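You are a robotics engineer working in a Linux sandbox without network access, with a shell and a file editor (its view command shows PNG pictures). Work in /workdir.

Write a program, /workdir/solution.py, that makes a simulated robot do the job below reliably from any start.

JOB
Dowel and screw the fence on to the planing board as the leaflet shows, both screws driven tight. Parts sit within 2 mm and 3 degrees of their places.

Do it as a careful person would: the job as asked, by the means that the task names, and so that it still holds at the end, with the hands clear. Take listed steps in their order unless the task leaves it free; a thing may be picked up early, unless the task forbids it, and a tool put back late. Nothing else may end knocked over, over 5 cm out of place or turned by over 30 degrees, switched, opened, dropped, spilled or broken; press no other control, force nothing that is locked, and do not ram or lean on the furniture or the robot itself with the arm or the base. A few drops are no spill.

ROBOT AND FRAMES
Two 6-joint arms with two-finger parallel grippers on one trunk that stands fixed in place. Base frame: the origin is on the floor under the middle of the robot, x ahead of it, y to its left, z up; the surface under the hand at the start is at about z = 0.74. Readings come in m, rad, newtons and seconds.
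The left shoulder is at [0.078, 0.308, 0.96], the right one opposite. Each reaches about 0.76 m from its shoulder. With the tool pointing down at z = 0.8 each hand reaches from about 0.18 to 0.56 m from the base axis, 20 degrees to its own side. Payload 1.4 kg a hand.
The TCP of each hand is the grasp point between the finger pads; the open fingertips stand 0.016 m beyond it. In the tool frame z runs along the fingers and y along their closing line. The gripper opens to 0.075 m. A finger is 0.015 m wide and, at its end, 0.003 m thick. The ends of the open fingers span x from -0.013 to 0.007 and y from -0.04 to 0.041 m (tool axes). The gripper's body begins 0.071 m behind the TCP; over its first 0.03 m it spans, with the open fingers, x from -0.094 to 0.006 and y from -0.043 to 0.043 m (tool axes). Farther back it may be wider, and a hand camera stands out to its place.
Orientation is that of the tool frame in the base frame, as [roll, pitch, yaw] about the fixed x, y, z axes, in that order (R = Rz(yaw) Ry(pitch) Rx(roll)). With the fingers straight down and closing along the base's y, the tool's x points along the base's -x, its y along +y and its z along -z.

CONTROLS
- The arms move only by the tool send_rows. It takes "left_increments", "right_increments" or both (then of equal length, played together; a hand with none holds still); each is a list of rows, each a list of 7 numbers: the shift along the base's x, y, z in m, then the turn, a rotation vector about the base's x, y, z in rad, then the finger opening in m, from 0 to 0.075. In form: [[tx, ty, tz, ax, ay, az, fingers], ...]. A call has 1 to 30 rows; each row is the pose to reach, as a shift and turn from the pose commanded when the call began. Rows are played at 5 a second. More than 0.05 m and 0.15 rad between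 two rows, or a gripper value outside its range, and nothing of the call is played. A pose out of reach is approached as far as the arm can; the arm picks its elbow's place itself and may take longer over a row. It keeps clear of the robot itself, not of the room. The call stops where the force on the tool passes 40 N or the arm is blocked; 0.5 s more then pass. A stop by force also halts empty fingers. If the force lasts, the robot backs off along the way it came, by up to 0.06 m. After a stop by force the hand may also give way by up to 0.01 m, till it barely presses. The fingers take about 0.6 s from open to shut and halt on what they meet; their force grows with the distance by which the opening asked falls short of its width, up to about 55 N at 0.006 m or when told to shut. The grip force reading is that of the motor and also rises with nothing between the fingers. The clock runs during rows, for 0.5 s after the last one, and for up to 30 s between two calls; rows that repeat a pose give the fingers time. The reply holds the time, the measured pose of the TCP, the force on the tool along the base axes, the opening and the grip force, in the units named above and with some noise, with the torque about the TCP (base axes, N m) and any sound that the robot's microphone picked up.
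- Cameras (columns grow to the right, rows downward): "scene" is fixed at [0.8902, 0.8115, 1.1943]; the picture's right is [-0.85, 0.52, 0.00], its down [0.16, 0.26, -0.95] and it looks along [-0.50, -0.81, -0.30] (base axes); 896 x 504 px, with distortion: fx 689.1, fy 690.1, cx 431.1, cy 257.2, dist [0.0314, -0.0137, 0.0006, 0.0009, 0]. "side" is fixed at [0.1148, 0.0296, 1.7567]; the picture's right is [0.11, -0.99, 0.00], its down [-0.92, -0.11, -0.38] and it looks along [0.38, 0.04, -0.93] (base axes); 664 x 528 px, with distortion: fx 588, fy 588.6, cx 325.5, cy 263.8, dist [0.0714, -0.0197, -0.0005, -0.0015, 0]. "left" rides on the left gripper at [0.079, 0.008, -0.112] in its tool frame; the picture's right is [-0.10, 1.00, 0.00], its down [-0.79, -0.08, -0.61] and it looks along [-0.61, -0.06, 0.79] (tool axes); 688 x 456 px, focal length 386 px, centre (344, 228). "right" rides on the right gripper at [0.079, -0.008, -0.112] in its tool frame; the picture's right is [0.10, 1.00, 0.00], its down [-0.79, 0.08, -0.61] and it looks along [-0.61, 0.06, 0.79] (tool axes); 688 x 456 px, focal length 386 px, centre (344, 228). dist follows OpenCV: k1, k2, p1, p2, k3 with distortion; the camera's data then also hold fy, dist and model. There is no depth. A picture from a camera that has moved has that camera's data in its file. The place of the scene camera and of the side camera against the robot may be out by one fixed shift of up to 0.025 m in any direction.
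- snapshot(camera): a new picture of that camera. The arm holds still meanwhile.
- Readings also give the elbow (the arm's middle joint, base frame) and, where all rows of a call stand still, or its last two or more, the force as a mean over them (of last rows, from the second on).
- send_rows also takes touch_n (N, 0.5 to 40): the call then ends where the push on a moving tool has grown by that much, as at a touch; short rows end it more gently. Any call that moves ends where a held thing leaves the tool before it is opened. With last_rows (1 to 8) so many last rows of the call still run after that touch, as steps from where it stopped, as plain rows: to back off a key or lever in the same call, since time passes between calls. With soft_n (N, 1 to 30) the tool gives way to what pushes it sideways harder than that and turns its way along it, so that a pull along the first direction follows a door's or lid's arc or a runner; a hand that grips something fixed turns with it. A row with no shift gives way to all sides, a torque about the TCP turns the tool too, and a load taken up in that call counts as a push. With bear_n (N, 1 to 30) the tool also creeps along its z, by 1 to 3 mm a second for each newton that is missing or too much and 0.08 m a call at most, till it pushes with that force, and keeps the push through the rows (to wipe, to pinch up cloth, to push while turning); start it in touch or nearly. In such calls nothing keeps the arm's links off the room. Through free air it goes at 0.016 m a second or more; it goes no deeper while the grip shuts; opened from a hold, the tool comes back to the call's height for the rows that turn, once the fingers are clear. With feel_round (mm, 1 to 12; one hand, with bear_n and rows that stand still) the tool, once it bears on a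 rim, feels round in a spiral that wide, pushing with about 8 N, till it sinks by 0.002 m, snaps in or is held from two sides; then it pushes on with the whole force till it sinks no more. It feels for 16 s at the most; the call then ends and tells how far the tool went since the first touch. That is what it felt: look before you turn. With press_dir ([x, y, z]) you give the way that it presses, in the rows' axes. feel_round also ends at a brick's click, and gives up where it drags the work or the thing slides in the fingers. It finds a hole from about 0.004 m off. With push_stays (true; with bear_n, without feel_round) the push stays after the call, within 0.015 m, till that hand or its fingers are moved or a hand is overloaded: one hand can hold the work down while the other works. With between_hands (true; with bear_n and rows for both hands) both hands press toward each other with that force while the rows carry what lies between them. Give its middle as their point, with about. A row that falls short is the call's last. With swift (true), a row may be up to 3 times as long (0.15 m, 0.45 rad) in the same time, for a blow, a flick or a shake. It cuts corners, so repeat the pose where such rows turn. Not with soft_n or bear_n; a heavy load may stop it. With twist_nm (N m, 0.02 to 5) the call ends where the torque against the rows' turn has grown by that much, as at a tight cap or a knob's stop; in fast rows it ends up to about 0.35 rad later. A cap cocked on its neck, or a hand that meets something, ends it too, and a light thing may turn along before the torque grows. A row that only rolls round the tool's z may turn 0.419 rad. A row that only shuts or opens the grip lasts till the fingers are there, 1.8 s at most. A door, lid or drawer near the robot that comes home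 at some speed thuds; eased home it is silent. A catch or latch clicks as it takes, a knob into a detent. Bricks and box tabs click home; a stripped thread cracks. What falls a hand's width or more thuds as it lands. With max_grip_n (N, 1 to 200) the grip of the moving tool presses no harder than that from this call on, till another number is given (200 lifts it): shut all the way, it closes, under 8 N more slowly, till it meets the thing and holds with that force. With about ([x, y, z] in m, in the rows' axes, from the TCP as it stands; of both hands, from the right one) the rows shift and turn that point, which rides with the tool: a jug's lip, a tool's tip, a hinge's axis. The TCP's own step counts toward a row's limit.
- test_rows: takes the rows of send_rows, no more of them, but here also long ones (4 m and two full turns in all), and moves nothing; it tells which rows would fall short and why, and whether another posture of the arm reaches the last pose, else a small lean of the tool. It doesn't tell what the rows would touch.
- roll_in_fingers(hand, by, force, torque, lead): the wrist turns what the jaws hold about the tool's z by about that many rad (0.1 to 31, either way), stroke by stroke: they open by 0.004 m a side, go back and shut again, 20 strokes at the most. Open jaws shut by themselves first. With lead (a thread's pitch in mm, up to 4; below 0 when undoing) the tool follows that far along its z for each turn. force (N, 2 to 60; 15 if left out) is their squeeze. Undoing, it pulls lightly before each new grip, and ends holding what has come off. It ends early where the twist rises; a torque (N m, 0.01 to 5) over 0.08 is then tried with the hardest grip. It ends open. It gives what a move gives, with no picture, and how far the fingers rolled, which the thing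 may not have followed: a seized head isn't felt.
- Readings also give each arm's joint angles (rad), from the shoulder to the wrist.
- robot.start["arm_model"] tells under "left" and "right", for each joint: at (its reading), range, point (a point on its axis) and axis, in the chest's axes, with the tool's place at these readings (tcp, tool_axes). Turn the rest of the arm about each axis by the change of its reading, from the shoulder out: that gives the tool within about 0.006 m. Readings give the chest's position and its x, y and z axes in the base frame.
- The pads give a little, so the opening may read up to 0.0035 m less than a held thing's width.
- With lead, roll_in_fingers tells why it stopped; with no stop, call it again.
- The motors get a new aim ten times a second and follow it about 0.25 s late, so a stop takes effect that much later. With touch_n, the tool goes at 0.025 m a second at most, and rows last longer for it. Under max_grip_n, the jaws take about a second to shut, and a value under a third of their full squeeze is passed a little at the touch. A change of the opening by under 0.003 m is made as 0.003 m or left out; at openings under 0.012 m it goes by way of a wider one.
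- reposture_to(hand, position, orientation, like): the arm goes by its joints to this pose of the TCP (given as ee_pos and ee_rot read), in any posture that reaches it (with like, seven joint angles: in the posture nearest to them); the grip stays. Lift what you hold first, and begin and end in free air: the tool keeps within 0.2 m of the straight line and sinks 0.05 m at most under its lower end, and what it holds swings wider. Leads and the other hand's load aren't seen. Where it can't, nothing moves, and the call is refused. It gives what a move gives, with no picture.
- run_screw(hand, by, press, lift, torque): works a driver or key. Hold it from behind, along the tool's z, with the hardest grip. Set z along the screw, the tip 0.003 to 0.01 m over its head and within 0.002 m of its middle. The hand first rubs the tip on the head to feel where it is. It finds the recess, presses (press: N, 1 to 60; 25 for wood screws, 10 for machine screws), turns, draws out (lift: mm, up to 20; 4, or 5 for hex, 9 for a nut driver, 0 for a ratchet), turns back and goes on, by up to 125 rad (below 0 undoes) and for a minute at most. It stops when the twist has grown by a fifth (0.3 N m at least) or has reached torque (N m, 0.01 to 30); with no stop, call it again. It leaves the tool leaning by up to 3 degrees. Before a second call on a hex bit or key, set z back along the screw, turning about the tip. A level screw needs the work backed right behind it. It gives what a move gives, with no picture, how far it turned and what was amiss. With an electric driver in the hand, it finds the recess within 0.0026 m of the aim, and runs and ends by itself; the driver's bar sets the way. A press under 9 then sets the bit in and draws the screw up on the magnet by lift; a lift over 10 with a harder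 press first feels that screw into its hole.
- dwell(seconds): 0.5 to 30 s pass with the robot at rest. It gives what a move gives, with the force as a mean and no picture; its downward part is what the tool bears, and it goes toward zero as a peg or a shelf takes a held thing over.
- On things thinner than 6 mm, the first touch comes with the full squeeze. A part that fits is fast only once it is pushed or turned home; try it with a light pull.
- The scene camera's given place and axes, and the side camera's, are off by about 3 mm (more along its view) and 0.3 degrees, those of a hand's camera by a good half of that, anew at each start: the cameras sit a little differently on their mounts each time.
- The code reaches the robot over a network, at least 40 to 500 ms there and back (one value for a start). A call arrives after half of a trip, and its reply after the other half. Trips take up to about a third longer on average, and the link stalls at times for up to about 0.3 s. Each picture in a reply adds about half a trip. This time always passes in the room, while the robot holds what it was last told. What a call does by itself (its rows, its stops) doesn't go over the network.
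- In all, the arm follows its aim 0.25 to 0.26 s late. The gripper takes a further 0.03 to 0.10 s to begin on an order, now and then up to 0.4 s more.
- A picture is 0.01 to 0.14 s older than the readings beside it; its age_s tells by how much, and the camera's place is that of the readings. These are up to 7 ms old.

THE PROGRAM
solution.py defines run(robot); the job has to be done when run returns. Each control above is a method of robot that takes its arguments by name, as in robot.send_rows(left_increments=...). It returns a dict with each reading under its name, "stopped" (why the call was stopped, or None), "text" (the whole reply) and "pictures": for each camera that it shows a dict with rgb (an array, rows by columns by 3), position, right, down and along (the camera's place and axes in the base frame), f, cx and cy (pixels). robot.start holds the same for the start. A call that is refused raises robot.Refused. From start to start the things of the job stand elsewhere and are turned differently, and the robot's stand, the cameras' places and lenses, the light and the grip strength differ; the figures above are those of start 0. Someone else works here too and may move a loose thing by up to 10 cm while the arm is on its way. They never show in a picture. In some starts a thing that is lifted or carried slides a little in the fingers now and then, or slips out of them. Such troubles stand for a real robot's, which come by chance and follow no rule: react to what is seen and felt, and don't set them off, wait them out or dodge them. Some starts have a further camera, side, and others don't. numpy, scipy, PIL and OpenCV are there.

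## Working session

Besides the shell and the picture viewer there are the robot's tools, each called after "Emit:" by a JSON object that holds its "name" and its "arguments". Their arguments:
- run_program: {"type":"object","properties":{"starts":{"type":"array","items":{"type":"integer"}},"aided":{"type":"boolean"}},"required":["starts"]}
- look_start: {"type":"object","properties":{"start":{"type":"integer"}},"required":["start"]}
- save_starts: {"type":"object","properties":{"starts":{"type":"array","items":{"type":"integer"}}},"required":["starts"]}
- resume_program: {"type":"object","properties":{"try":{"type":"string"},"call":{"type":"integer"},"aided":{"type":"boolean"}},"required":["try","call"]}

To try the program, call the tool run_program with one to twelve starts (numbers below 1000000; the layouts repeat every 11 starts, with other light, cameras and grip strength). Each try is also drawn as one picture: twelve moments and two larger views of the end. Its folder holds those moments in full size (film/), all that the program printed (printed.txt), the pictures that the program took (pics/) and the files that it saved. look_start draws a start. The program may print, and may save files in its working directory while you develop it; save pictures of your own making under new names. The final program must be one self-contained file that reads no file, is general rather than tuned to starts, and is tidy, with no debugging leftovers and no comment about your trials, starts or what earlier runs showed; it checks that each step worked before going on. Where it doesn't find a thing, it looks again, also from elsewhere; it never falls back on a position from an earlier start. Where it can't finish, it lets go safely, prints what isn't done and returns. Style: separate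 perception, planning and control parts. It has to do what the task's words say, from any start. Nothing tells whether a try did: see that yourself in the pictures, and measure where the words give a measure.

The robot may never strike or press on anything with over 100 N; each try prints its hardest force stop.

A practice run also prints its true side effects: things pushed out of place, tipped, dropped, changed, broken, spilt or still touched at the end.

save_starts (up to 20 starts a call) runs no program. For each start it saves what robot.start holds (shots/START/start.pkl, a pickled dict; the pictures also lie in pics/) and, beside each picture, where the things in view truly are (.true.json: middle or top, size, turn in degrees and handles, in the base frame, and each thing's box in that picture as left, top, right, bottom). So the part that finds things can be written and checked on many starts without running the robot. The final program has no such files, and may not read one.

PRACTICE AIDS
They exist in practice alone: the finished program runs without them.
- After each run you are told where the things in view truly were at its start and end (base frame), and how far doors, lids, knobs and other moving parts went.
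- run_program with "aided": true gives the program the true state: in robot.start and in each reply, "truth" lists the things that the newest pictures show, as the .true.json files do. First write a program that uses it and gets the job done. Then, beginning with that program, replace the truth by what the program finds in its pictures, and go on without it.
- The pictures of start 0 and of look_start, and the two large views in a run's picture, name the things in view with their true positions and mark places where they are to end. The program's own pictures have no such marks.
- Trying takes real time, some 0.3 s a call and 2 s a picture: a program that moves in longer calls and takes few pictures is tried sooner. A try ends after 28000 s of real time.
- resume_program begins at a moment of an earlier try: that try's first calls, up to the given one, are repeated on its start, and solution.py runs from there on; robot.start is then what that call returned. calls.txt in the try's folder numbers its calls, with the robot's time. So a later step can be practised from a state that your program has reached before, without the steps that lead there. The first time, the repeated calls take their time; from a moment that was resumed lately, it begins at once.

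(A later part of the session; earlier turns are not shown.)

View /workdir/v/side_a.png

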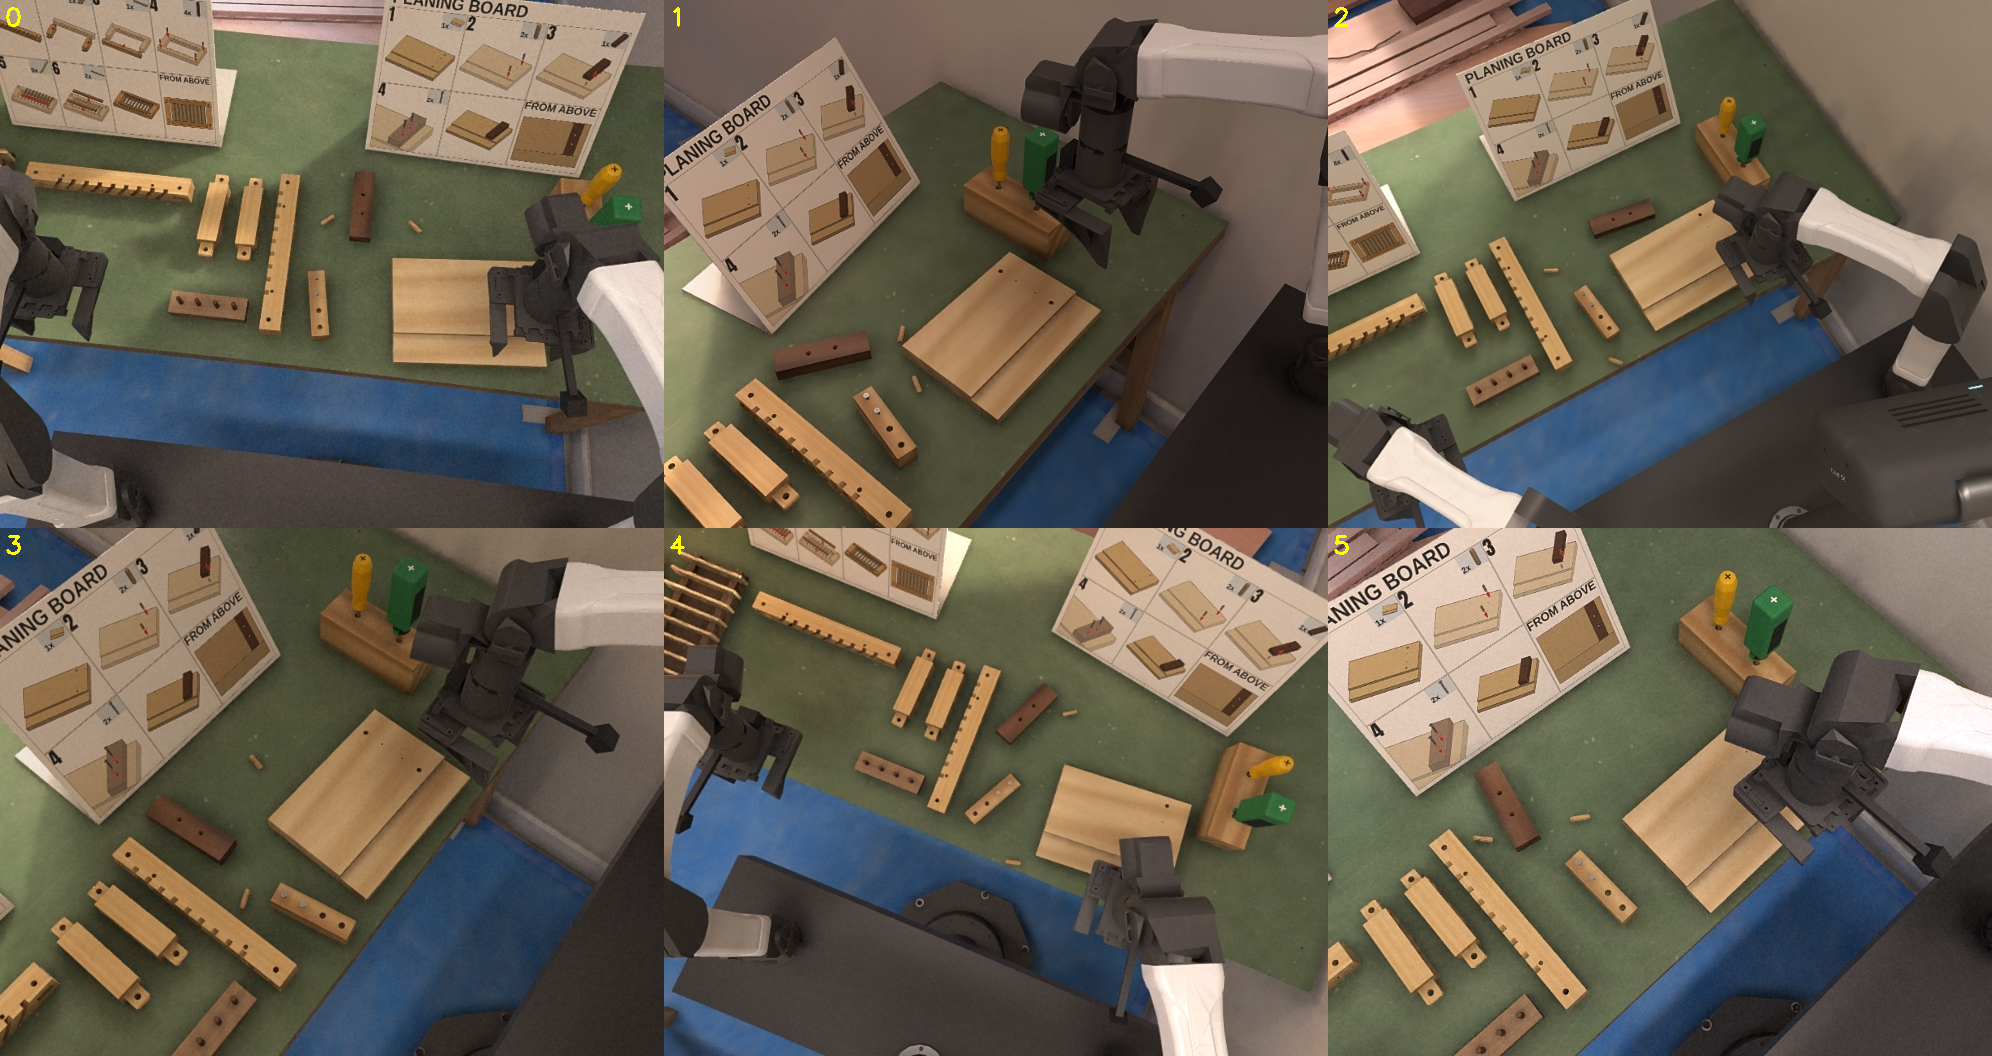

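View /workdir/v/side_b.png

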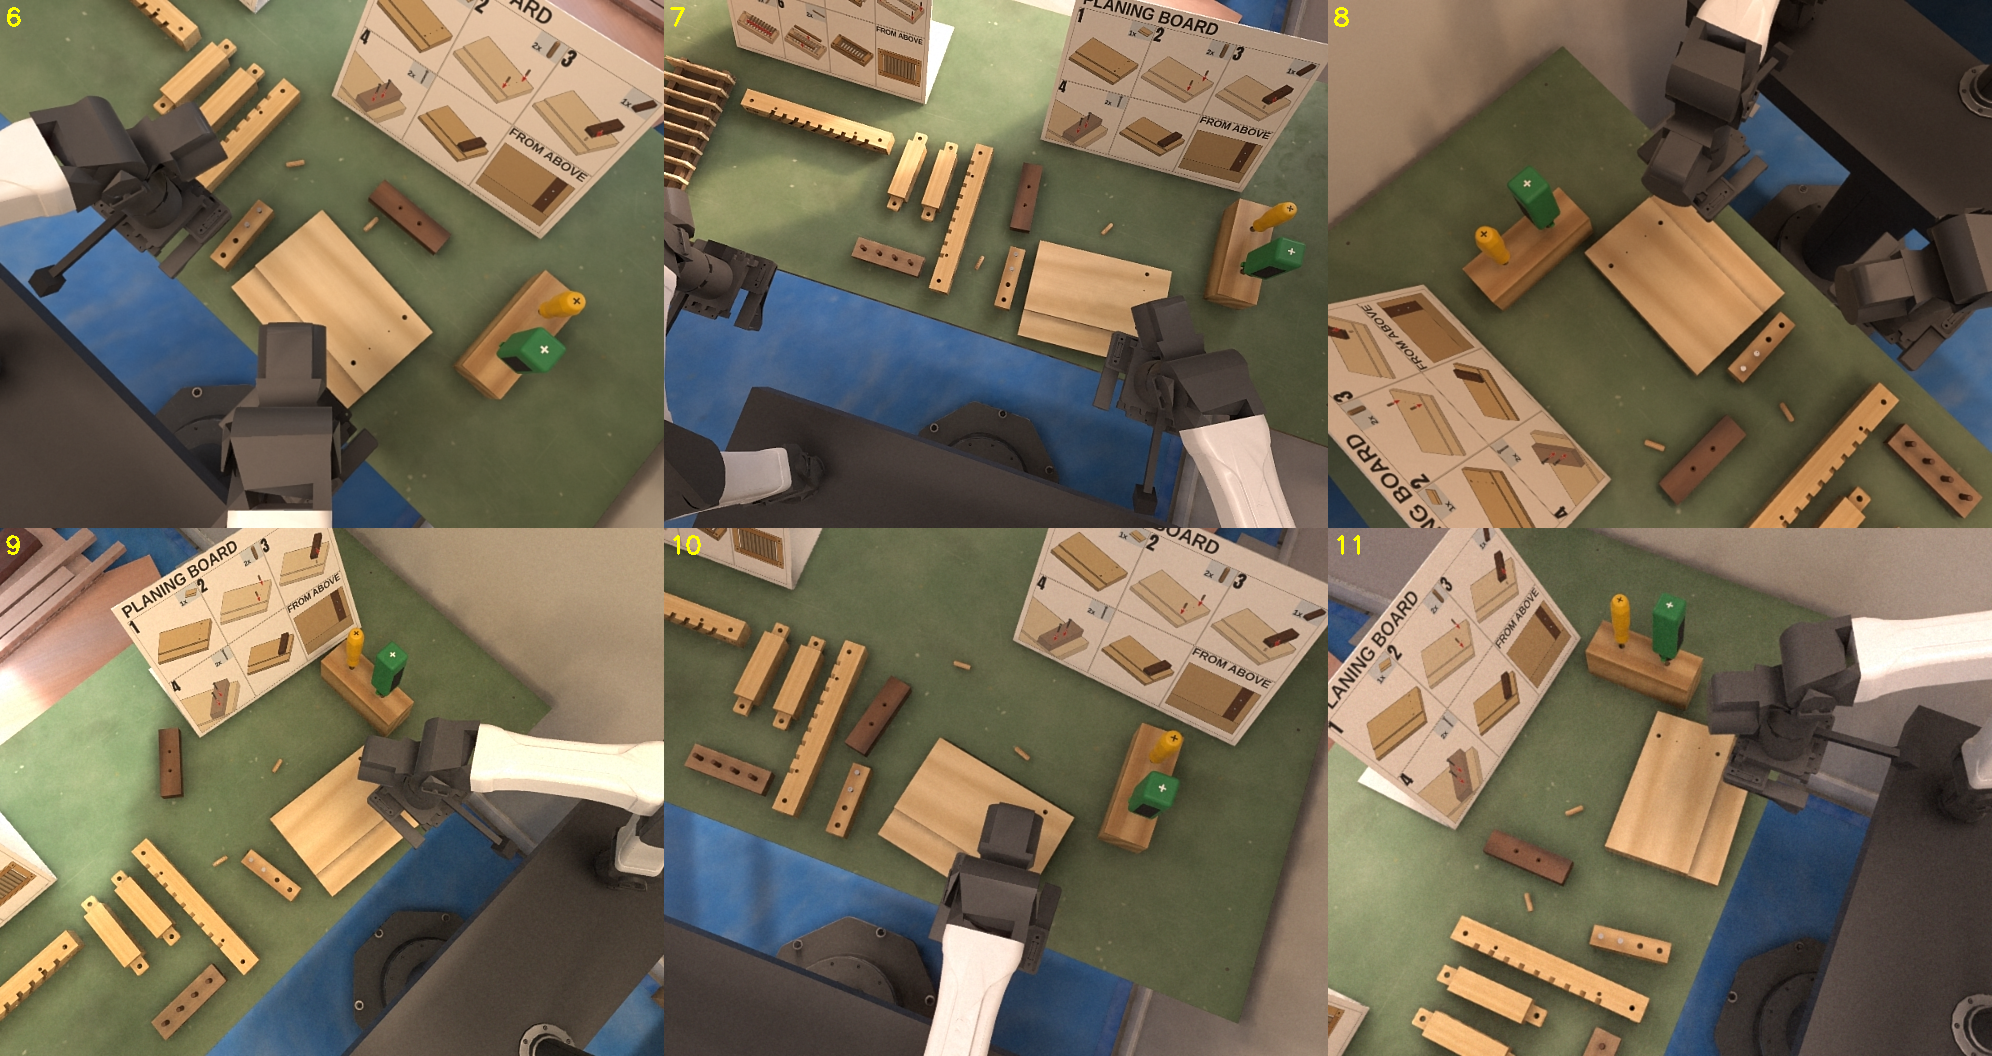

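View /workdir/v/scene_a.png

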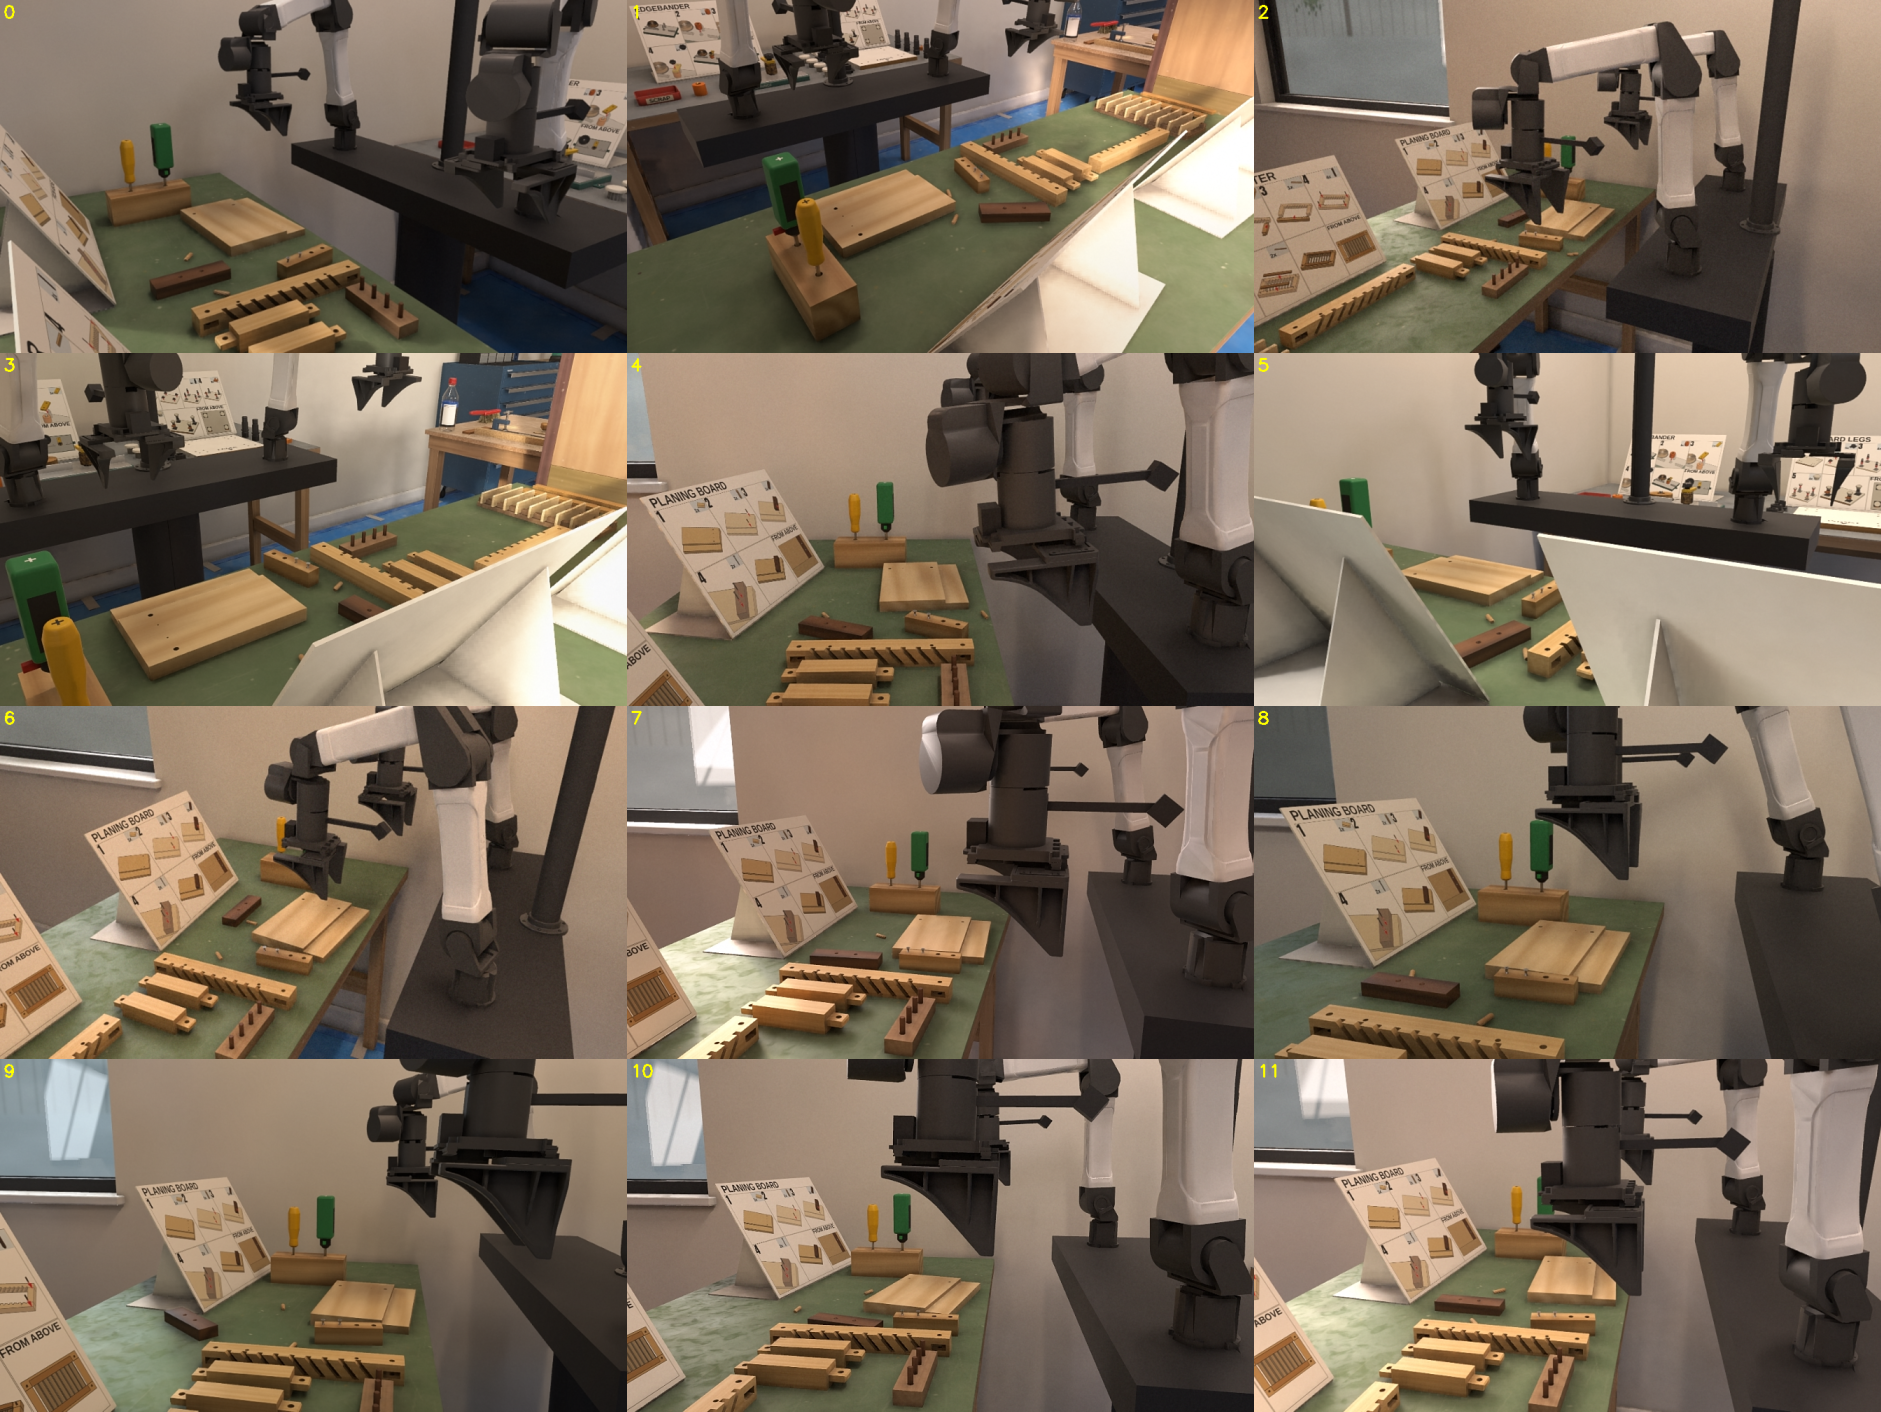

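View /workdir/v/leaf.png

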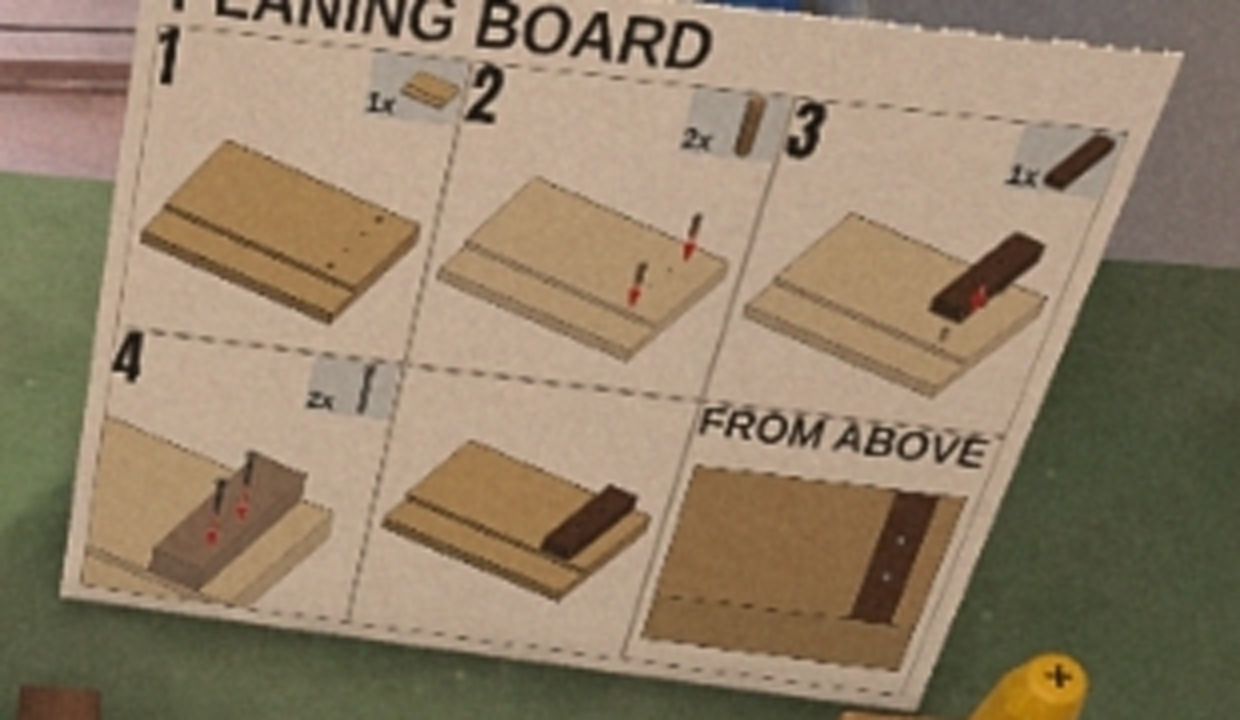

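```bash
cd /workdir; mkdir -p dev; cat > dev/kin.py <<'E'
import numpy as np, pickle
from scipy.spatial.transform import Rotation as Rot
np.set_printoptions(precision=4,suppress=True,linewidth=150)
def rv(v): return Rot.from_rotvec(v).as_matrix()
class Arm:
    def __init__(s,m,chest):
        k=[0,1,3,4,5,6]
        s.at=np.array(m['at'])[k]; s.rng=np.array(m['range'])[k]; s.pt=np.array(m['point'])[k]+chest; s.ax=np.array(m['axis'])[k]
        s.ax/=np.linalg.norm(s.ax,axis=1)[:,None]
        s.p=np.array(m['tcp'])+chest; s.R=np.array(m['tool_axes']).T
    def fk(s,q,full=False):
        R=np.eye(3);t=np.zeros(3);P=[];A=[]
        for i in range(6):
            P.append(R@s.pt[i]+t);A.append(R@s.ax[i])
            Ri=rv(s.ax[i]*(q[i]-s.at[i])); t=t+R@(s.pt[i]-Ri@s.pt[i]); R=R@Ri
        if full: return R@s.p+t,R@s.R,np.array(P),np.array(A)
        return R@s.p+t,R@s.R
if __name__=='__main__':
  for st in (0,6,17):
    s=pickle.load(open(f'shots/{st}/start.pkl','rb'))
    for h in ('left','right'):
        a=Arm(s['arm_model'][h],np.array(s['chest position']))
        p,R,P,A=a.fk([0,0,np.pi/2,0,np.pi/2,0],True)
        print(h,p,'\n',R,'\n',np.hstack([P,A]))
        print(Rot.from_euler('xyz',s[h+'_ee_rot']).as_matrix()-a.R)
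E
python3 dev/kin.py | head -64
```

```text
left [0.5652 0.3    1.2398] 
 [[-0.      0.0001  1.    ]
 [ 0.      1.     -0.    ]
 [-1.      0.      0.    ]] 
 [[ 0.0598  0.3     0.9189  0.      0.     -1.    ]
 [ 0.0798  0.2999  0.9598  0.      1.      0.    ]
 [ 0.0799  0.3     1.2238  0.      1.      0.    ]
 [ 0.3248  0.3     1.2838  0.      1.     -0.    ]
 [ 0.3989  0.3     1.3233 -0.      0.      1.    ]
 [ 0.4341  0.3     1.2838 -1.      0.     -0.    ]]
[[ 0.     -0.0002 -0.0004]
 [-0.0002 -0.     -0.0004]
 [ 0.0004 -0.0004 -0.    ]]
right [ 0.5651 -0.3     1.2397] 
 [[-0.0001 -0.      1.    ]
 [ 0.      1.      0.    ]
 [-1.      0.0001 -0.0001]] 
 [[ 0.0598 -0.3     0.9189  0.      0.      1.    ]
 [ 0.0798 -0.3     0.9598 -0.0001  1.      0.    ]
 [ 0.0799 -0.2999  1.2238 -0.0001  1.      0.    ]
 [ 0.3248 -0.2999  1.2838 -0.0001  1.      0.    ]
 [ 0.3989 -0.3     1.3232 -0.     -0.     -1.    ]
 [ 0.4341 -0.3     1.2837  1.      0.     -0.0001]]
[[ 0.     -0.0009 -0.0003]
 [-0.0009 -0.      0.0003]
 [ 0.0003  0.0003  0.    ]]
left [0.5653 0.2999 1.24  ] 
 [[ 0.      0.      1.    ]
 [-0.0001  1.     -0.    ]
 [-1.     -0.0001  0.0001]] 
 [[ 0.06    0.2999  0.9191  0.      0.     -1.    ]
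 [ 0.08    0.2998  0.96    0.      1.      0.    ]
 [ 0.08    0.2999  1.224   0.      1.     -0.    ]
 [ 0.3251  0.2998  1.284   0.      1.     -0.    ]
 [ 0.399   0.2999  1.3235 -0.0001  0.      1.    ]
 [ 0.4344  0.2999  1.284  -1.      0.     -0.0001]]
[[ 0.     -0.0003 -0.0007]
 [-0.0003 -0.     -0.0014]
 [ 0.0007 -0.0014  0.    ]]
right [ 0.5653 -0.3001  1.2399] 
 [[-0.  0.  1.]
 [-0.  1. -0.]
 [-1. -0. -0.]] 
 [[ 0.06   -0.3001  0.9191  0.      0.      1.    ]
 [ 0.08   -0.3001  0.96   -0.      1.      0.    ]
 [ 0.08   -0.3001  1.224  -0.      1.      0.    ]
 [ 0.3251 -0.3001  1.2839 -0.      1.      0.    ]
 [ 0.3991 -0.3001  1.3234 -0.     -0.     -1.    ]
 [ 0.4344 -0.3001  1.2839  1.     -0.     -0.    ]]
[[ 0.      0.0009 -0.0005]
 [ 0.0009 -0.     -0.0001]
 [ 0.0005 -0.0001  0.    ]]
left [0.5654 0.3    1.2401] 
 [[-0.0001 -0.0001  1.    ]
 [-0.      1.      0.0001]
 [-1.     -0.     -0.0001]] 
 [[ 0.0602  0.3     0.9192  0.      0.     -1.    ]
 [ 0.0802  0.3     0.9601 -0.0001  1.      0.    ]
 [ 0.0802  0.2999  1.2241 -0.0001  1.     -0.    ]
 [ 0.3252  0.3     1.284  -0.0001  1.     -0.    ]
 [ 0.3992  0.3     1.3236 -0.     -0.      1.    ]
 [ 0.4345  0.3001  1.2841 -1.     -0.0001  0.0001]]
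[[ 0.      0.0012  0.0005]
 [ 0.0012 -0.      0.0002]
```

```bash
cd /workdir; cat > dev/kin.py <<'E'
import numpy as np, pickle
from scipy.spatial.transform import Rotation as Rot
np.set_printoptions(precision=4,suppress=True,linewidth=150)
def rv(v): return Rot.from_rotvec(v).as_matrix()
def Rx(a): c,s=np.cos(a),np.sin(a); return np.array([[1,0,0],[0,c,-s],[0,s,c]])
def Ry(a): c,s=np.cos(a),np.sin(a); return np.array([[c,0,s],[0,1,0],[-s,0,c]])
def Rz(a): c,s=np.cos(a),np.sin(a); return np.array([[c,-s,0],[s,c,0],[0,0,1]])
DOWN=np.diag([-1.,1,-1])
def tool(yaw=0,tilt=0,side=0):
    "degrees; tilt>0: points along heading (camera low); side>0: points to the left of heading"
    return Rz(np.radians(yaw))@Rx(np.radians(side))@Ry(-np.radians(tilt))@DOWN
R0=np.array([[0,0,1.],[0,1,0],[-1,0,0]])
LO=np.array([-2.58309,-1.53589,0.03491,-1.53589,0.03491,-2.05949]);HI=np.array([3.01942,2.05949,3.05433,1.53589,3.10669,2.05949])
def ik(hand,p,R):
    sg=1 if hand=='right' else -1
    base=np.array([0.06,-0.3*sg,0.96])
    W=np.asarray(p)-0.1663*R[:,2]-0.044*R[:,0]-base
    az=np.arctan2(W[1],W[0]); r=np.hypot(W[0],W[1])
    M=Rz(-az)@R@R0.T
    yaw=np.arcsin(np.clip(M[1,0],-1,1)); phi=np.arctan2(-M[2,0],M[0,0]); roll=np.arctan2(-M[1,2],M[1,1])
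    x=r-0.02-0.074*np.cos(phi); z=W[2]+0.074*np.sin(phi)
    a=0.264;b=np.hypot(.245,.06);g=np.arctan2(.06,.245)
    d=np.hypot(x,z); slack=a+b-d
    c=np.clip((d*d-a*a-b*b)/(2*a*b),-1,1); bend=np.arccos(c)
    q2=np.pi/2-(np.arctan2(z,x)+np.arctan2(b*np.sin(bend),a+b*np.cos(bend)))
    q3=bend+g
    q4=phi-(q2+q3-np.pi/2)
    q=np.array([sg*az,q2,q3,q4,np.pi/2-sg*yaw,sg*roll])
    return q,slack,min(np.min(q-LO),np.min(HI-q))
class Arm:
    def __init__(s,m,chest):
        k=[0,1,3,4,5,6]
        s.at=np.array(m['at'])[k]; s.rng=np.array(m['range'])[k]; s.pt=np.array(m['point'])[k]+chest; s.ax=np.array(m['axis'])[k]
        s.ax/=np.linalg.norm(s.ax,axis=1)[:,None]
        s.p=np.array(m['tcp'])+chest; s.R=np.array(m['tool_axes']).T
    def fk(s,q,full=False):
        R=np.eye(3);t=np.zeros(3);P=[];A=[]
        for i in range(6):
            P.append(R@s.pt[i]+t);A.append(R@s.ax[i])
            Ri=rv(s.ax[i]*(q[i]-s.at[i])); t=t+R@(s.pt[i]-Ri@s.pt[i]); R=R@Ri
        if full: return R@s.p+t,R@s.R,np.array(P),np.array(A)
        return R@s.p+t,R@s.R
if __name__=='__main__':
    s=pickle.load(open(f'shots/0/start.pkl','rb'))
    for h in ('left','right'):
        a=Arm(s['arm_model'][h],np.array(s['chest position']))
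        for R in (tool(10,30,5),tool(-80,-45,10)):
            p=np.array([.5,-.1,.8]); q,sl,m=ik(h,p,R); pp,RR=a.fk(q); print(h,q,sl,m,pp-p,np.abs(RR-R).max())
    def reach(R,z,hand='right'):
        ok=[r for r in np.arange(.15,.8,.005) if (lambda t:t[1]>0.004 and t[2]>0.04)(ik(hand,[.06+r,-.3,z],R))]
        return (round(ok[0],3),round(ok[-1],3)) if ok else None
    for z in (0.755,0.79,0.91,0.94,0.99):
        print('z',z)
        for yaw in (0,30,60,90,110,130,150):
            print('  yaw',yaw,' '.join(f'{t}:{reach(tool(yaw,t),z)}'.replace('np.float64','').replace('((','(').replace('), (','-').replace('))',')') for t in (-70,-45,-20,0,20,35,45,60,80)))
E
python3 dev/kin.py
```

```text
left [0.8146 1.4294 0.2402 1.2315 2.0479 0.9069] -0.03183255577738586 0.2052610078601731 [-0.0218  0.0229 -0.0047] 6.186090123455612e-05
left [ 0.8831  1.5939  0.2402  1.9811  2.0422 -0.2729] -0.22067177769817614 -0.4452316360833575 [-0.1403  0.1705  0.0049] 4.306512710919308e-05
right [0.4203 0.6811 1.6983 0.234  1.6192 0.256 ] 0.13114289323160727 1.301845677836297 [-0.0002  0.     -0.0003] 4.5331072753840296e-05
right [0.1125 0.9877 1.4438 0.5976 0.7765 1.4835] 0.09064660024181098 0.5759504285595136 [-0.0002 -0.     -0.0003] 9.013091601833834e-05
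z 0.755
  yaw 0 -70:(0.15-0.16) -45:(0.15-0.275) -20:(0.15-0.4) 0:(0.15-0.485) 20:(0.15-0.57) 35:(0.22-0.63) 45:(0.255-0.67) 60:(0.33-0.715) 80:(0.515-0.745)
  yaw 30 -70:(0.15-0.175) -45:(0.15-0.295) -20:(0.15-0.415) 0:(0.15-0.49) 20:(0.15-0.565) 35:(0.2-0.615) 45:(0.23-0.65) 60:(0.26-0.69) 80:(0.175-0.72)
  yaw 60 -70:(0.15-0.23) -45:(0.15-0.365) -20:(0.15-0.455) 0:(0.15-0.505) 20:(0.15-0.55) 35:(0.15-0.575) 45:(0.15-0.595) 60:(0.175-0.615) 80:(0.275-0.645)
  yaw 90 -70:(0.15-0.39) -45:(0.15-0.485) -20:(0.15-0.515) 0:(0.15-0.525) 20:(0.15-0.525) 35:(0.155-0.52) 45:(0.255-0.51) 60:None 80:None
  yaw 110 -70:(0.15-0.56) -45:(0.15-0.565) -20:(0.15-0.56) 0:(0.15-0.54) 20:(0.19-0.515) 35:None 45:None 60:None 80:None
  yaw 130 -70:(0.15-0.33) -45:(0.15-0.385) -20:(0.15-0.33) 0:(0.15-0.16) 20:None 35:None 45:None 60:None 80:None
  yaw 150 -70:(0.15-0.21) -45:None -20:None 0:None 20:None 35:None 45:None 60:None 80:None
z 0.79
  yaw 0 -70:(0.15-0.15) -45:(0.15-0.26) -20:(0.15-0.39) 0:(0.15-0.48) 20:(0.15-0.565) 35:(0.205-0.63) 45:(0.25-0.67) 60:(0.305-0.715) 80:(0.495-0.75)
  yaw 30 -70:(0.15-0.165) -45:(0.15-0.28) -20:(0.15-0.405) 0:(0.15-0.485) 20:(0.15-0.56) 35:(0.18-0.615) 45:(0.22-0.65) 60:(0.265-0.69) 80:(0.44-0.725)
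  yaw 60 -70:(0.15-0.22) -45:(0.15-0.355) -20:(0.15-0.455) 0:(0.15-0.5) 20:(0.15-0.545) 35:(0.15-0.575) 45:(0.15-0.59) 60:(0.175-0.615) 80:(0.275-0.65)
  yaw 90 -70:(0.15-0.38) -45:(0.15-0.485) -20:(0.15-0.515) 0:(0.15-0.525) 20:(0.15-0.525) 35:(0.155-0.515) 45:(0.255-0.51) 60:None 80:None
  yaw 110 -70:(0.15-0.565) -45:(0.15-0.57) -20:(0.15-0.56) 0:(0.15-0.54) 20:(0.19-0.51) 35:None 45:None 60:None 80:None
  yaw 130 -70:(0.15-0.33) -45:(0.15-0.385) -20:(0.15-0.33) 0:(0.15-0.16) 20:None 35:None 45:None 60:None 80:None
  yaw 150 -70:(0.15-0.215) -45:None -20:None 0:None 20:None 35:None 45:None 60:None 80:None
z 0.91
  yaw 0 -70:None -45:None -20:(0.15-0.305) 0:(0.15-0.44) 20:(0.15-0.535) 35:(0.15-0.6) 45:(0.15-0.645) 60:(0.18-0.705) 80:(0.34-0.76)
  yaw 30 -70:None -45:(0.15-0.16) -20:(0.15-0.325) 0:(0.15-0.445) 20:(0.15-0.53) 35:(0.15-0.585) 45:(0.15-0.625) 60:(0.15-0.68) 80:(0.175-0.73)
  yaw 60 -70:None -45:(0.15-0.245) -20:(0.15-0.385) 0:(0.15-0.46) 20:(0.15-0.51) 35:(0.15-0.545) 45:(0.15-0.565) 60:(0.175-0.6) 80:(0.275-0.65)
  yaw 90 -70:(0.15-0.26) -45:(0.15-0.445) -20:(0.15-0.475) 0:(0.15-0.48) 20:(0.15-0.48) 35:(0.155-0.465) 45:(0.255-0.445) 60:None 80:None
  yaw 110 -70:(0.15-0.57) -45:(0.15-0.555) -20:(0.15-0.53) 0:(0.15-0.5) 20:(0.19-0.44) 35:None 45:None 60:None 80:None
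  yaw 130 -70:(0.15-0.33) -45:(0.15-0.385) -20:(0.15-0.33) 0:(0.15-0.16) 20:None 35:None 45:None 60:None 80:None
  yaw 150 -70:(0.15-0.19) -45:(0.15-0.21) -20:(0.15-0.15) 0:None 20:None 35:None 45:None 60:None 80:None
z 0.94
  yaw 0 -70:None -45:None -20:(0.15-0.26) 0:(0.15-0.415) 20:(0.15-0.52) 35:(0.15-0.59) 45:(0.15-0.635) 60:(0.17-0.695) 80:(0.32-0.755)
  yaw 30 -70:None -45:None -20:(0.15-0.28) 0:(0.15-0.42) 20:(0.15-0.515) 35:(0.15-0.575) 45:(0.15-0.615) 60:(0.15-0.67) 80:(0.175-0.73)
  yaw 60 -70:None -45:(0.15-0.15) -20:(0.15-0.35) 0:(0.15-0.435) 20:(0.15-0.5) 35:(0.15-0.53) 45:(0.15-0.555) 60:(0.175-0.59) 80:(0.275-0.645)
  yaw 90 -70:None -45:(0.15-0.415) -20:(0.15-0.45) 0:(0.15-0.46) 20:(0.15-0.45) 35:(0.155-0.435) 45:(0.255-0.405) 60:None 80:None
  yaw 110 -70:(0.15-0.57) -45:(0.15-0.545) -20:(0.15-0.515) 0:(0.15-0.475) 20:(0.19-0.405) 35:None 45:None 60:None 80:None
  yaw 130 -70:(0.15-0.33) -45:(0.15-0.385) -20:(0.15-0.33) 0:(0.15-0.16) 20:None 35:None 45:None 60:None 80:None
  yaw 150 -70:(0.15-0.205) -45:(0.15-0.21) -20:(0.15-0.15) 0:None 20:None 35:None 45:None 60:None 80:None
z 0.99
  yaw 0 -70:None -45:None -20:None 0:(0.15-0.355) 20:(0.15-0.495) 35:(0.15-0.565) 45:(0.15-0.615) 60:(0.15-0.68) 80:(0.22-0.745)
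  yaw 30 -70:None -45:None -20:None 0:(0.15-0.36) 20:(0.15-0.485) 35:(0.15-0.55) 45:(0.15-0.59) 60:(0.15-0.655) 80:(0.175-0.72)
  yaw 60 -70:None -45:None -20:None 0:(0.15-0.375) 20:(0.15-0.46) 35:(0.15-0.505) 45:(0.155-0.53) 60:(0.19-0.565) 80:(0.275-0.635)
  yaw 90 -70:None -45:None -20:(0.15-0.385) 0:(0.15-0.395) 20:(0.165-0.38) 35:(0.25-0.325) 45:None 60:None 80:None
  yaw 110 -70:(0.225-0.555) -45:(0.165-0.525) -20:(0.15-0.475) 0:(0.15-0.41) 20:None 35:None 45:None 60:None 80:None
  yaw 130 -70:(0.165-0.33) -45:(0.155-0.385) -20:(0.15-0.33) 0:None 20:None 35:None 45:None 60:None 80:None
  yaw 150 -70:(0.16-0.215) -45:(0.16-0.21) -20:(0.15-0.15) 0:None 20:None 35:None 45:None 60:None 80:None
```

```bash
cd /workdir; cat > dev/xp.py <<'E'
import numpy as np, pickle, time
from kin import *
class X:
    def __init__(s,robot):
        s.r=robot; s.last=robot.start; s.log=[]; s.shots=[]
        s.cmd={h:s.pose(h) for h in ('left','right')}; s.g={h:s.last[h+'_grip_width'] for h in ('left','right')}
        for h in s.g: s.g[h]=min(.075,s.g[h])
    def pose(s,h): return np.array(s.last[h+'_ee_pos']),Rot.from_euler('xyz',s.last[h+'_ee_rot']).as_matrix()
    def note(s,rep,tag=''):
        s.last=rep; s.log.append((tag,{k:v for k,v in rep.items() if k!='pictures'},{h:s.cmd[h] for h in s.cmd})); return rep
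    def rows(s,h,dp,dr=(0,0,0),g=None,step=.03,astep=.12,hold=0,**kw):
        dp=np.array(dp,float);dr=np.array(dr,float)
        if g is not None: s.g[h]=g
        n=int(max(1,np.ceil(np.linalg.norm(dp)/step),np.ceil(np.linalg.norm(dr)/astep)))
        assert n+hold<=30
        rows=[list(dp*min(i,n)/n)+list(dr*min(i,n)/n)+[s.g[h]] for i in range(1,n+1+hold)]
        rep=s.r.send_rows(**{h+'_increments':rows},**kw)
        s.cmd[h]=(s.cmd[h][0]+dp,rv(dr)@s.cmd[h][1])
        if rep['stopped']: print('STOP',rep['stopped'])
        return s.note(rep,'rows')
    def go(s,h,p,R,g=None,it=0,**kw):
        p=np.array(p,float)
        q,sl,m=ik(h,p,R)
        if sl<0 or m<0: print('unreachable',h,p,sl,m); return False
        cp,cR=s.cmd[h]
        s.rows(h,p-cp,Rot.from_matrix(R@cR.T).as_rotvec(),g,**kw)
        for i in range(it):
            cp,cR=s.pose(h)
            s.rows(h,p-cp,Rot.from_matrix(R@cR.T).as_rotvec())
        return True
    def err(s,h,p=None,R=None):
        cp,cR=s.pose(h)
        if p is None: p,R=s.cmd[h]
        return np.round((cp-p)*1000,1),np.round(np.degrees(Rot.from_matrix(cR@R.T).as_rotvec()),2)
    def snap(s,cam,tag=''):
        rep=s.r.snapshot(camera=cam); s.note(rep,'snap'); s.shots.append((tag,cam,rep)); return rep['pictures'][cam]
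    def save(s): pickle.dump(dict(start=s.r.start,log=s.log,shots=s.shots),open('rec.pkl','wb'))
E
cat > solution.py <<'E'
import sys,os,time; sys.path.insert(0,'/workdir/dev')
from xp import *
def run(robot):
    print(os.getcwd())
    x=X(robot)
    try:
        t0=time.time()
        h='right'
        P=[([.38,-.22,.90],tool(0,0)),([.42,-.26,.84],tool(0,0)),([.45,-.26,.83],tool(0,20)),([.48,-.26,.82],tool(0,35)),([.48,-.26,.82],tool(0,45)),
           ([.42,-.15,.86],tool(30,0)),([.45,-.22,.83],tool(60,0)),([.47,-.25,.83],tool(95,0)),([.47,-.25,.82],tool(100,-25)),([.47,-.25,.82],tool(105,-45)),([.52,-.25,.82],tool(105,-45)),
           ([.40,-.15,.88],tool(-30,10)),([.42,-.12,.86],tool(-60,0)),([.38,-.22,.90],tool(0,0))]
        for i,(p,R) in enumerate(P):
            x.go(h,p,R); 
            if i==0: print(x.last['text'],list(x.last['pictures']))
            print(i,x.err(h),x.last['right_ft_force'],x.last['right_moment'],x.last['clock'],round(time.time()-t0,1))
            x.snap(h,f'p{i}')
            if i==0: print(x.last['text'],x.last.keys(),x.last.get('truth'))
        x.go(h,[.42,-.05,.90],tool(0,0),g=0.0,hold=3)
        x.snap('right','shut')
        x.go('left',[.40,.25,.93],tool(-60,30))
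        x.go('left',[.42,.12,.90],tool(-75,45))
        x.snap('left','look'); x.snap('scene'); x.snap('side')
    finally: x.save()
E
```

```text
(no output)
```

Emit:
{"name": "run_program", "arguments": {"starts": [0], "aided": true}}

```text
start 0: the program ran to its end; ended at 46 s after 35 calls; force stops 0; side effects: none; picture: runs/002_start0/film.png
truly, at the start (base frame, m): rebated birch bed middle [0.449, -0.182, 0.752], turned 95.0 degrees; walnut fence middle [0.638, 0.02, 0.751], turned -179.0 degrees; wooden dowel middle [0.609, -0.084, 0.744], turned 139.0 degrees; wooden dowel middle [0.605, 0.083, 0.744], turned 42.0 degrees; wood screw middle [0.443, 0.083, 0.763], turned 11.0 degrees; wood screw middle [0.473, 0.088, 0.763], turned 11.0 degrees; walnut peg middle [0.405, 0.321, 0.765], turned 90.0 degrees; walnut peg middle [0.405, 0.289, 0.765], turned 90.0 degrees; walnut peg middle [0.405, 0.257, 0.765], turned 90.0 degrees; peg block middle [0.405, 0.273, 0.751], turned -90.0 degrees; electric cross screwdriver middle [0.567, -0.371, 0.899], turned 0.0 degrees; walnut peg middle [0.405, 0.225, 0.765], turned 90.0 degrees; way bar (green end pushed in: it drives in; red: o middle [0.567, -0.376, 0.848], slid to 0.005 (shut -0.005, open 0.005); electric cross screwdriver shaft middle [0.567, -0.37, 0.795], turned to 0.0 degrees (shut 0.0, open 360.0); cross screwdriver middle [0.651, -0.37, 0.841], turned 0.0 degrees; tool block middle [0.61, -0.37, 0.775], turned 0.0 degrees
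truly, at the end (base frame, m): rebated birch bed middle [0.449, -0.182, 0.752], turned 95.0 degrees; walnut fence middle [0.638, 0.02, 0.751], turned -179.0 degrees; wooden dowel middle [0.609, -0.084, 0.744], turned 139.0 degrees; wooden dowel middle [0.605, 0.083, 0.744], turned 42.0 degrees; wood screw middle [0.443, 0.083, 0.763], turned 11.0 degrees; wood screw middle [0.473, 0.088, 0.763], turned 11.0 degrees; screw stand middle [0.429, 0.079, 0.756], turned 11.0 degrees; walnut peg middle [0.405, 0.225, 0.765], turned 90.0 degrees; slotted stile middle [0.525, 0.16, 0.756], turned 1.0 degrees; walnut peg middle [0.405, 0.257, 0.765], turned 90.0 degrees; peg block middle [0.405, 0.273, 0.751], turned -90.0 degrees; walnut peg middle [0.405, 0.289, 0.765], turned 90.0 degrees; walnut peg middle [0.405, 0.321, 0.765], turned 90.0 degrees; tenoned rail middle [0.585, 0.228, 0.756], turned -89.0 degrees; tenoned rail middle [0.585, 0.297, 0.756], turned -91.0 degrees; electric cross screwdriver middle [0.567, -0.371, 0.899], turned 0.0 degrees
truly, parts that move: way bar (green end pushed in: it drives in; red: o slides from -5 (shut) to 5 (open) mm: 5 at the start, 5 to 5 on the way, 5 at the end; electric cross screwdriver shaft turns from 0 (shut) to 360 (open) degrees: 0 at the start, 0 to 0 on the way, 0 at the end
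'slides', 'axis': [0.0, -1.0, -0.01], 'now': 0.005, 'shut_open': [-0.005, 0.005]}, {'name': 'walnut peg', 'centre': [0.405, 0.289, 0.765], 'size': [0.008, 0.008, 0.041], 'yaw': 90.0, 'tilt': 0, 'foot_top_z': [0.745, 0.786]}, {'name': 'electric cross screwdriver shaft', 'centre': [0.567, -0.37, 0.795], 'moves': 'turns', 'axis': [0.0, -0.01, 1.0], 'pivot': [0.568, -0.37, 0.746], 'now': 0.0, 'shut_open': [0.0, 360.0]}, {'name': 'walnut peg', 'centre': [0.405, 0.257, 0.765], 'size': [0.008, 0.008, 0.041], 'yaw': 90.0, 'tilt': 0, 'foot_top_z': [0.745, 0.786]}, {'name': 'peg block', 'centre': [0.405, 0.273, 0.751], 'size': [0.136, 0.04, 0.022], 'yaw': -90.0, 'tilt': 0, 'foot_top_z': [0.74, 0.762]}, {'name': 'walnut peg', 'centre': [0.405, 0.225, 0.765], 'size': [0.008, 0.008, 0.041], 'yaw': 90.0, 'tilt': 0, 'foot_top_z': [0.745, 0.786]}, {'name': 'tool block', 'centre': [0.61, -0.37, 0.775], 'size': [0.19, 0.07, 0.07], 'yaw': 0.0, 'tilt': 0, 'foot_top_z': [0.74, 0.81]}, {'name': 'cross screwdriver', 'centre': [0.651, -0.37, 0.841], 'size': [0.032, 0.028, 0.19], 'yaw': 0.0, 'tilt': 1, 'foot_top_z': [0.746, 0.936]}]
1 (array([0.5, 1.9, 0.3]), array([-0.03, -0.11, -0.21])) [-2.4, 0.2, 0.0] [-0.06, 0.04, -0.05] 3.5 4.7
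2 (array([ 0.8,  1.1, -2.3]), array([ 0.19,  0.4 , -0.14])) [3.2, 1.0, -0.2] [0.03, 0.06, 0.01] 5.5 7.5
3 (array([ 0.2,  0.3, -2.6]), array([ 0.41,  0.62, -0.33])) [1.7, -0.4, -0.4] [0.02, 0.0, 0.0] 7.5 10.8
4 (array([ 0. , -0.2, -2.9]), array([ 0.31,  0.71, -0.07])) [1.6, 0.4, -1.3] [0.09, 0.02, 0.0] 9.4 13.6
5 (array([ 0.3, -0.4,  1.8]), array([-0.19, -0.31, -0.52])) [-3.5, -1.0, -0.7] [-0.02, -0.06, -0.01] 12.6 16.5
6 (array([0.2, 1.1, 2.4]), array([-0.05, -0.21,  0.02])) [2.0, 0.5, -0.7] [0.0, 0.02, -0.04] 15.1 20.5
7 (array([-0.6,  0.5, -2.3]), array([ 0.2 ,  0.34, -0.2 ])) [4.3, 2.5, -0.5] [-0.04, 0.08, -0.04] 17.8 23.8
8 (array([1.7, 0.3, 1.1]), array([ 0.26, -0.41, -0.01])) [3.7, 0.8, -0.1] [0.05, 0.05, 0.03] 20.1 28.3
9 (array([0.2, 0.6, 1.1]), array([ 0.29,  0.1 , -0.2 ])) [-3.2, -3.0, 1.7] [0.04, 0.01, 0.02] 22.2 31.0
10 (array([1. , 2.5, 1. ]), array([ 0.44, -0.46, -0.25])) [-4.0, -1.8, 1.2] [0.03, -0.05, -0.05] 24.1 33.6
11 (array([ 1. , -2. , -0.9]), array([-0.28,  0.26,  0.05])) [4.3, 1.8, 0.1] [-0.05, 0.06, 0.05] 29.8 40.8
12 (array([ 0.3, -0.3,  0.7]), array([-0.3 , -0.28,  0.44])) [-1.7, -0.2, -0.6] [0.01, -0.01, 0.01] 32.4 44.9
13 (array([ 2.1,  1.3, -1.9]), array([-0.02, -0.29, -0.21])) [1.5, 0.2, 0.4] [-0.02, 0.01, 0.0] 35.8 48.6
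```

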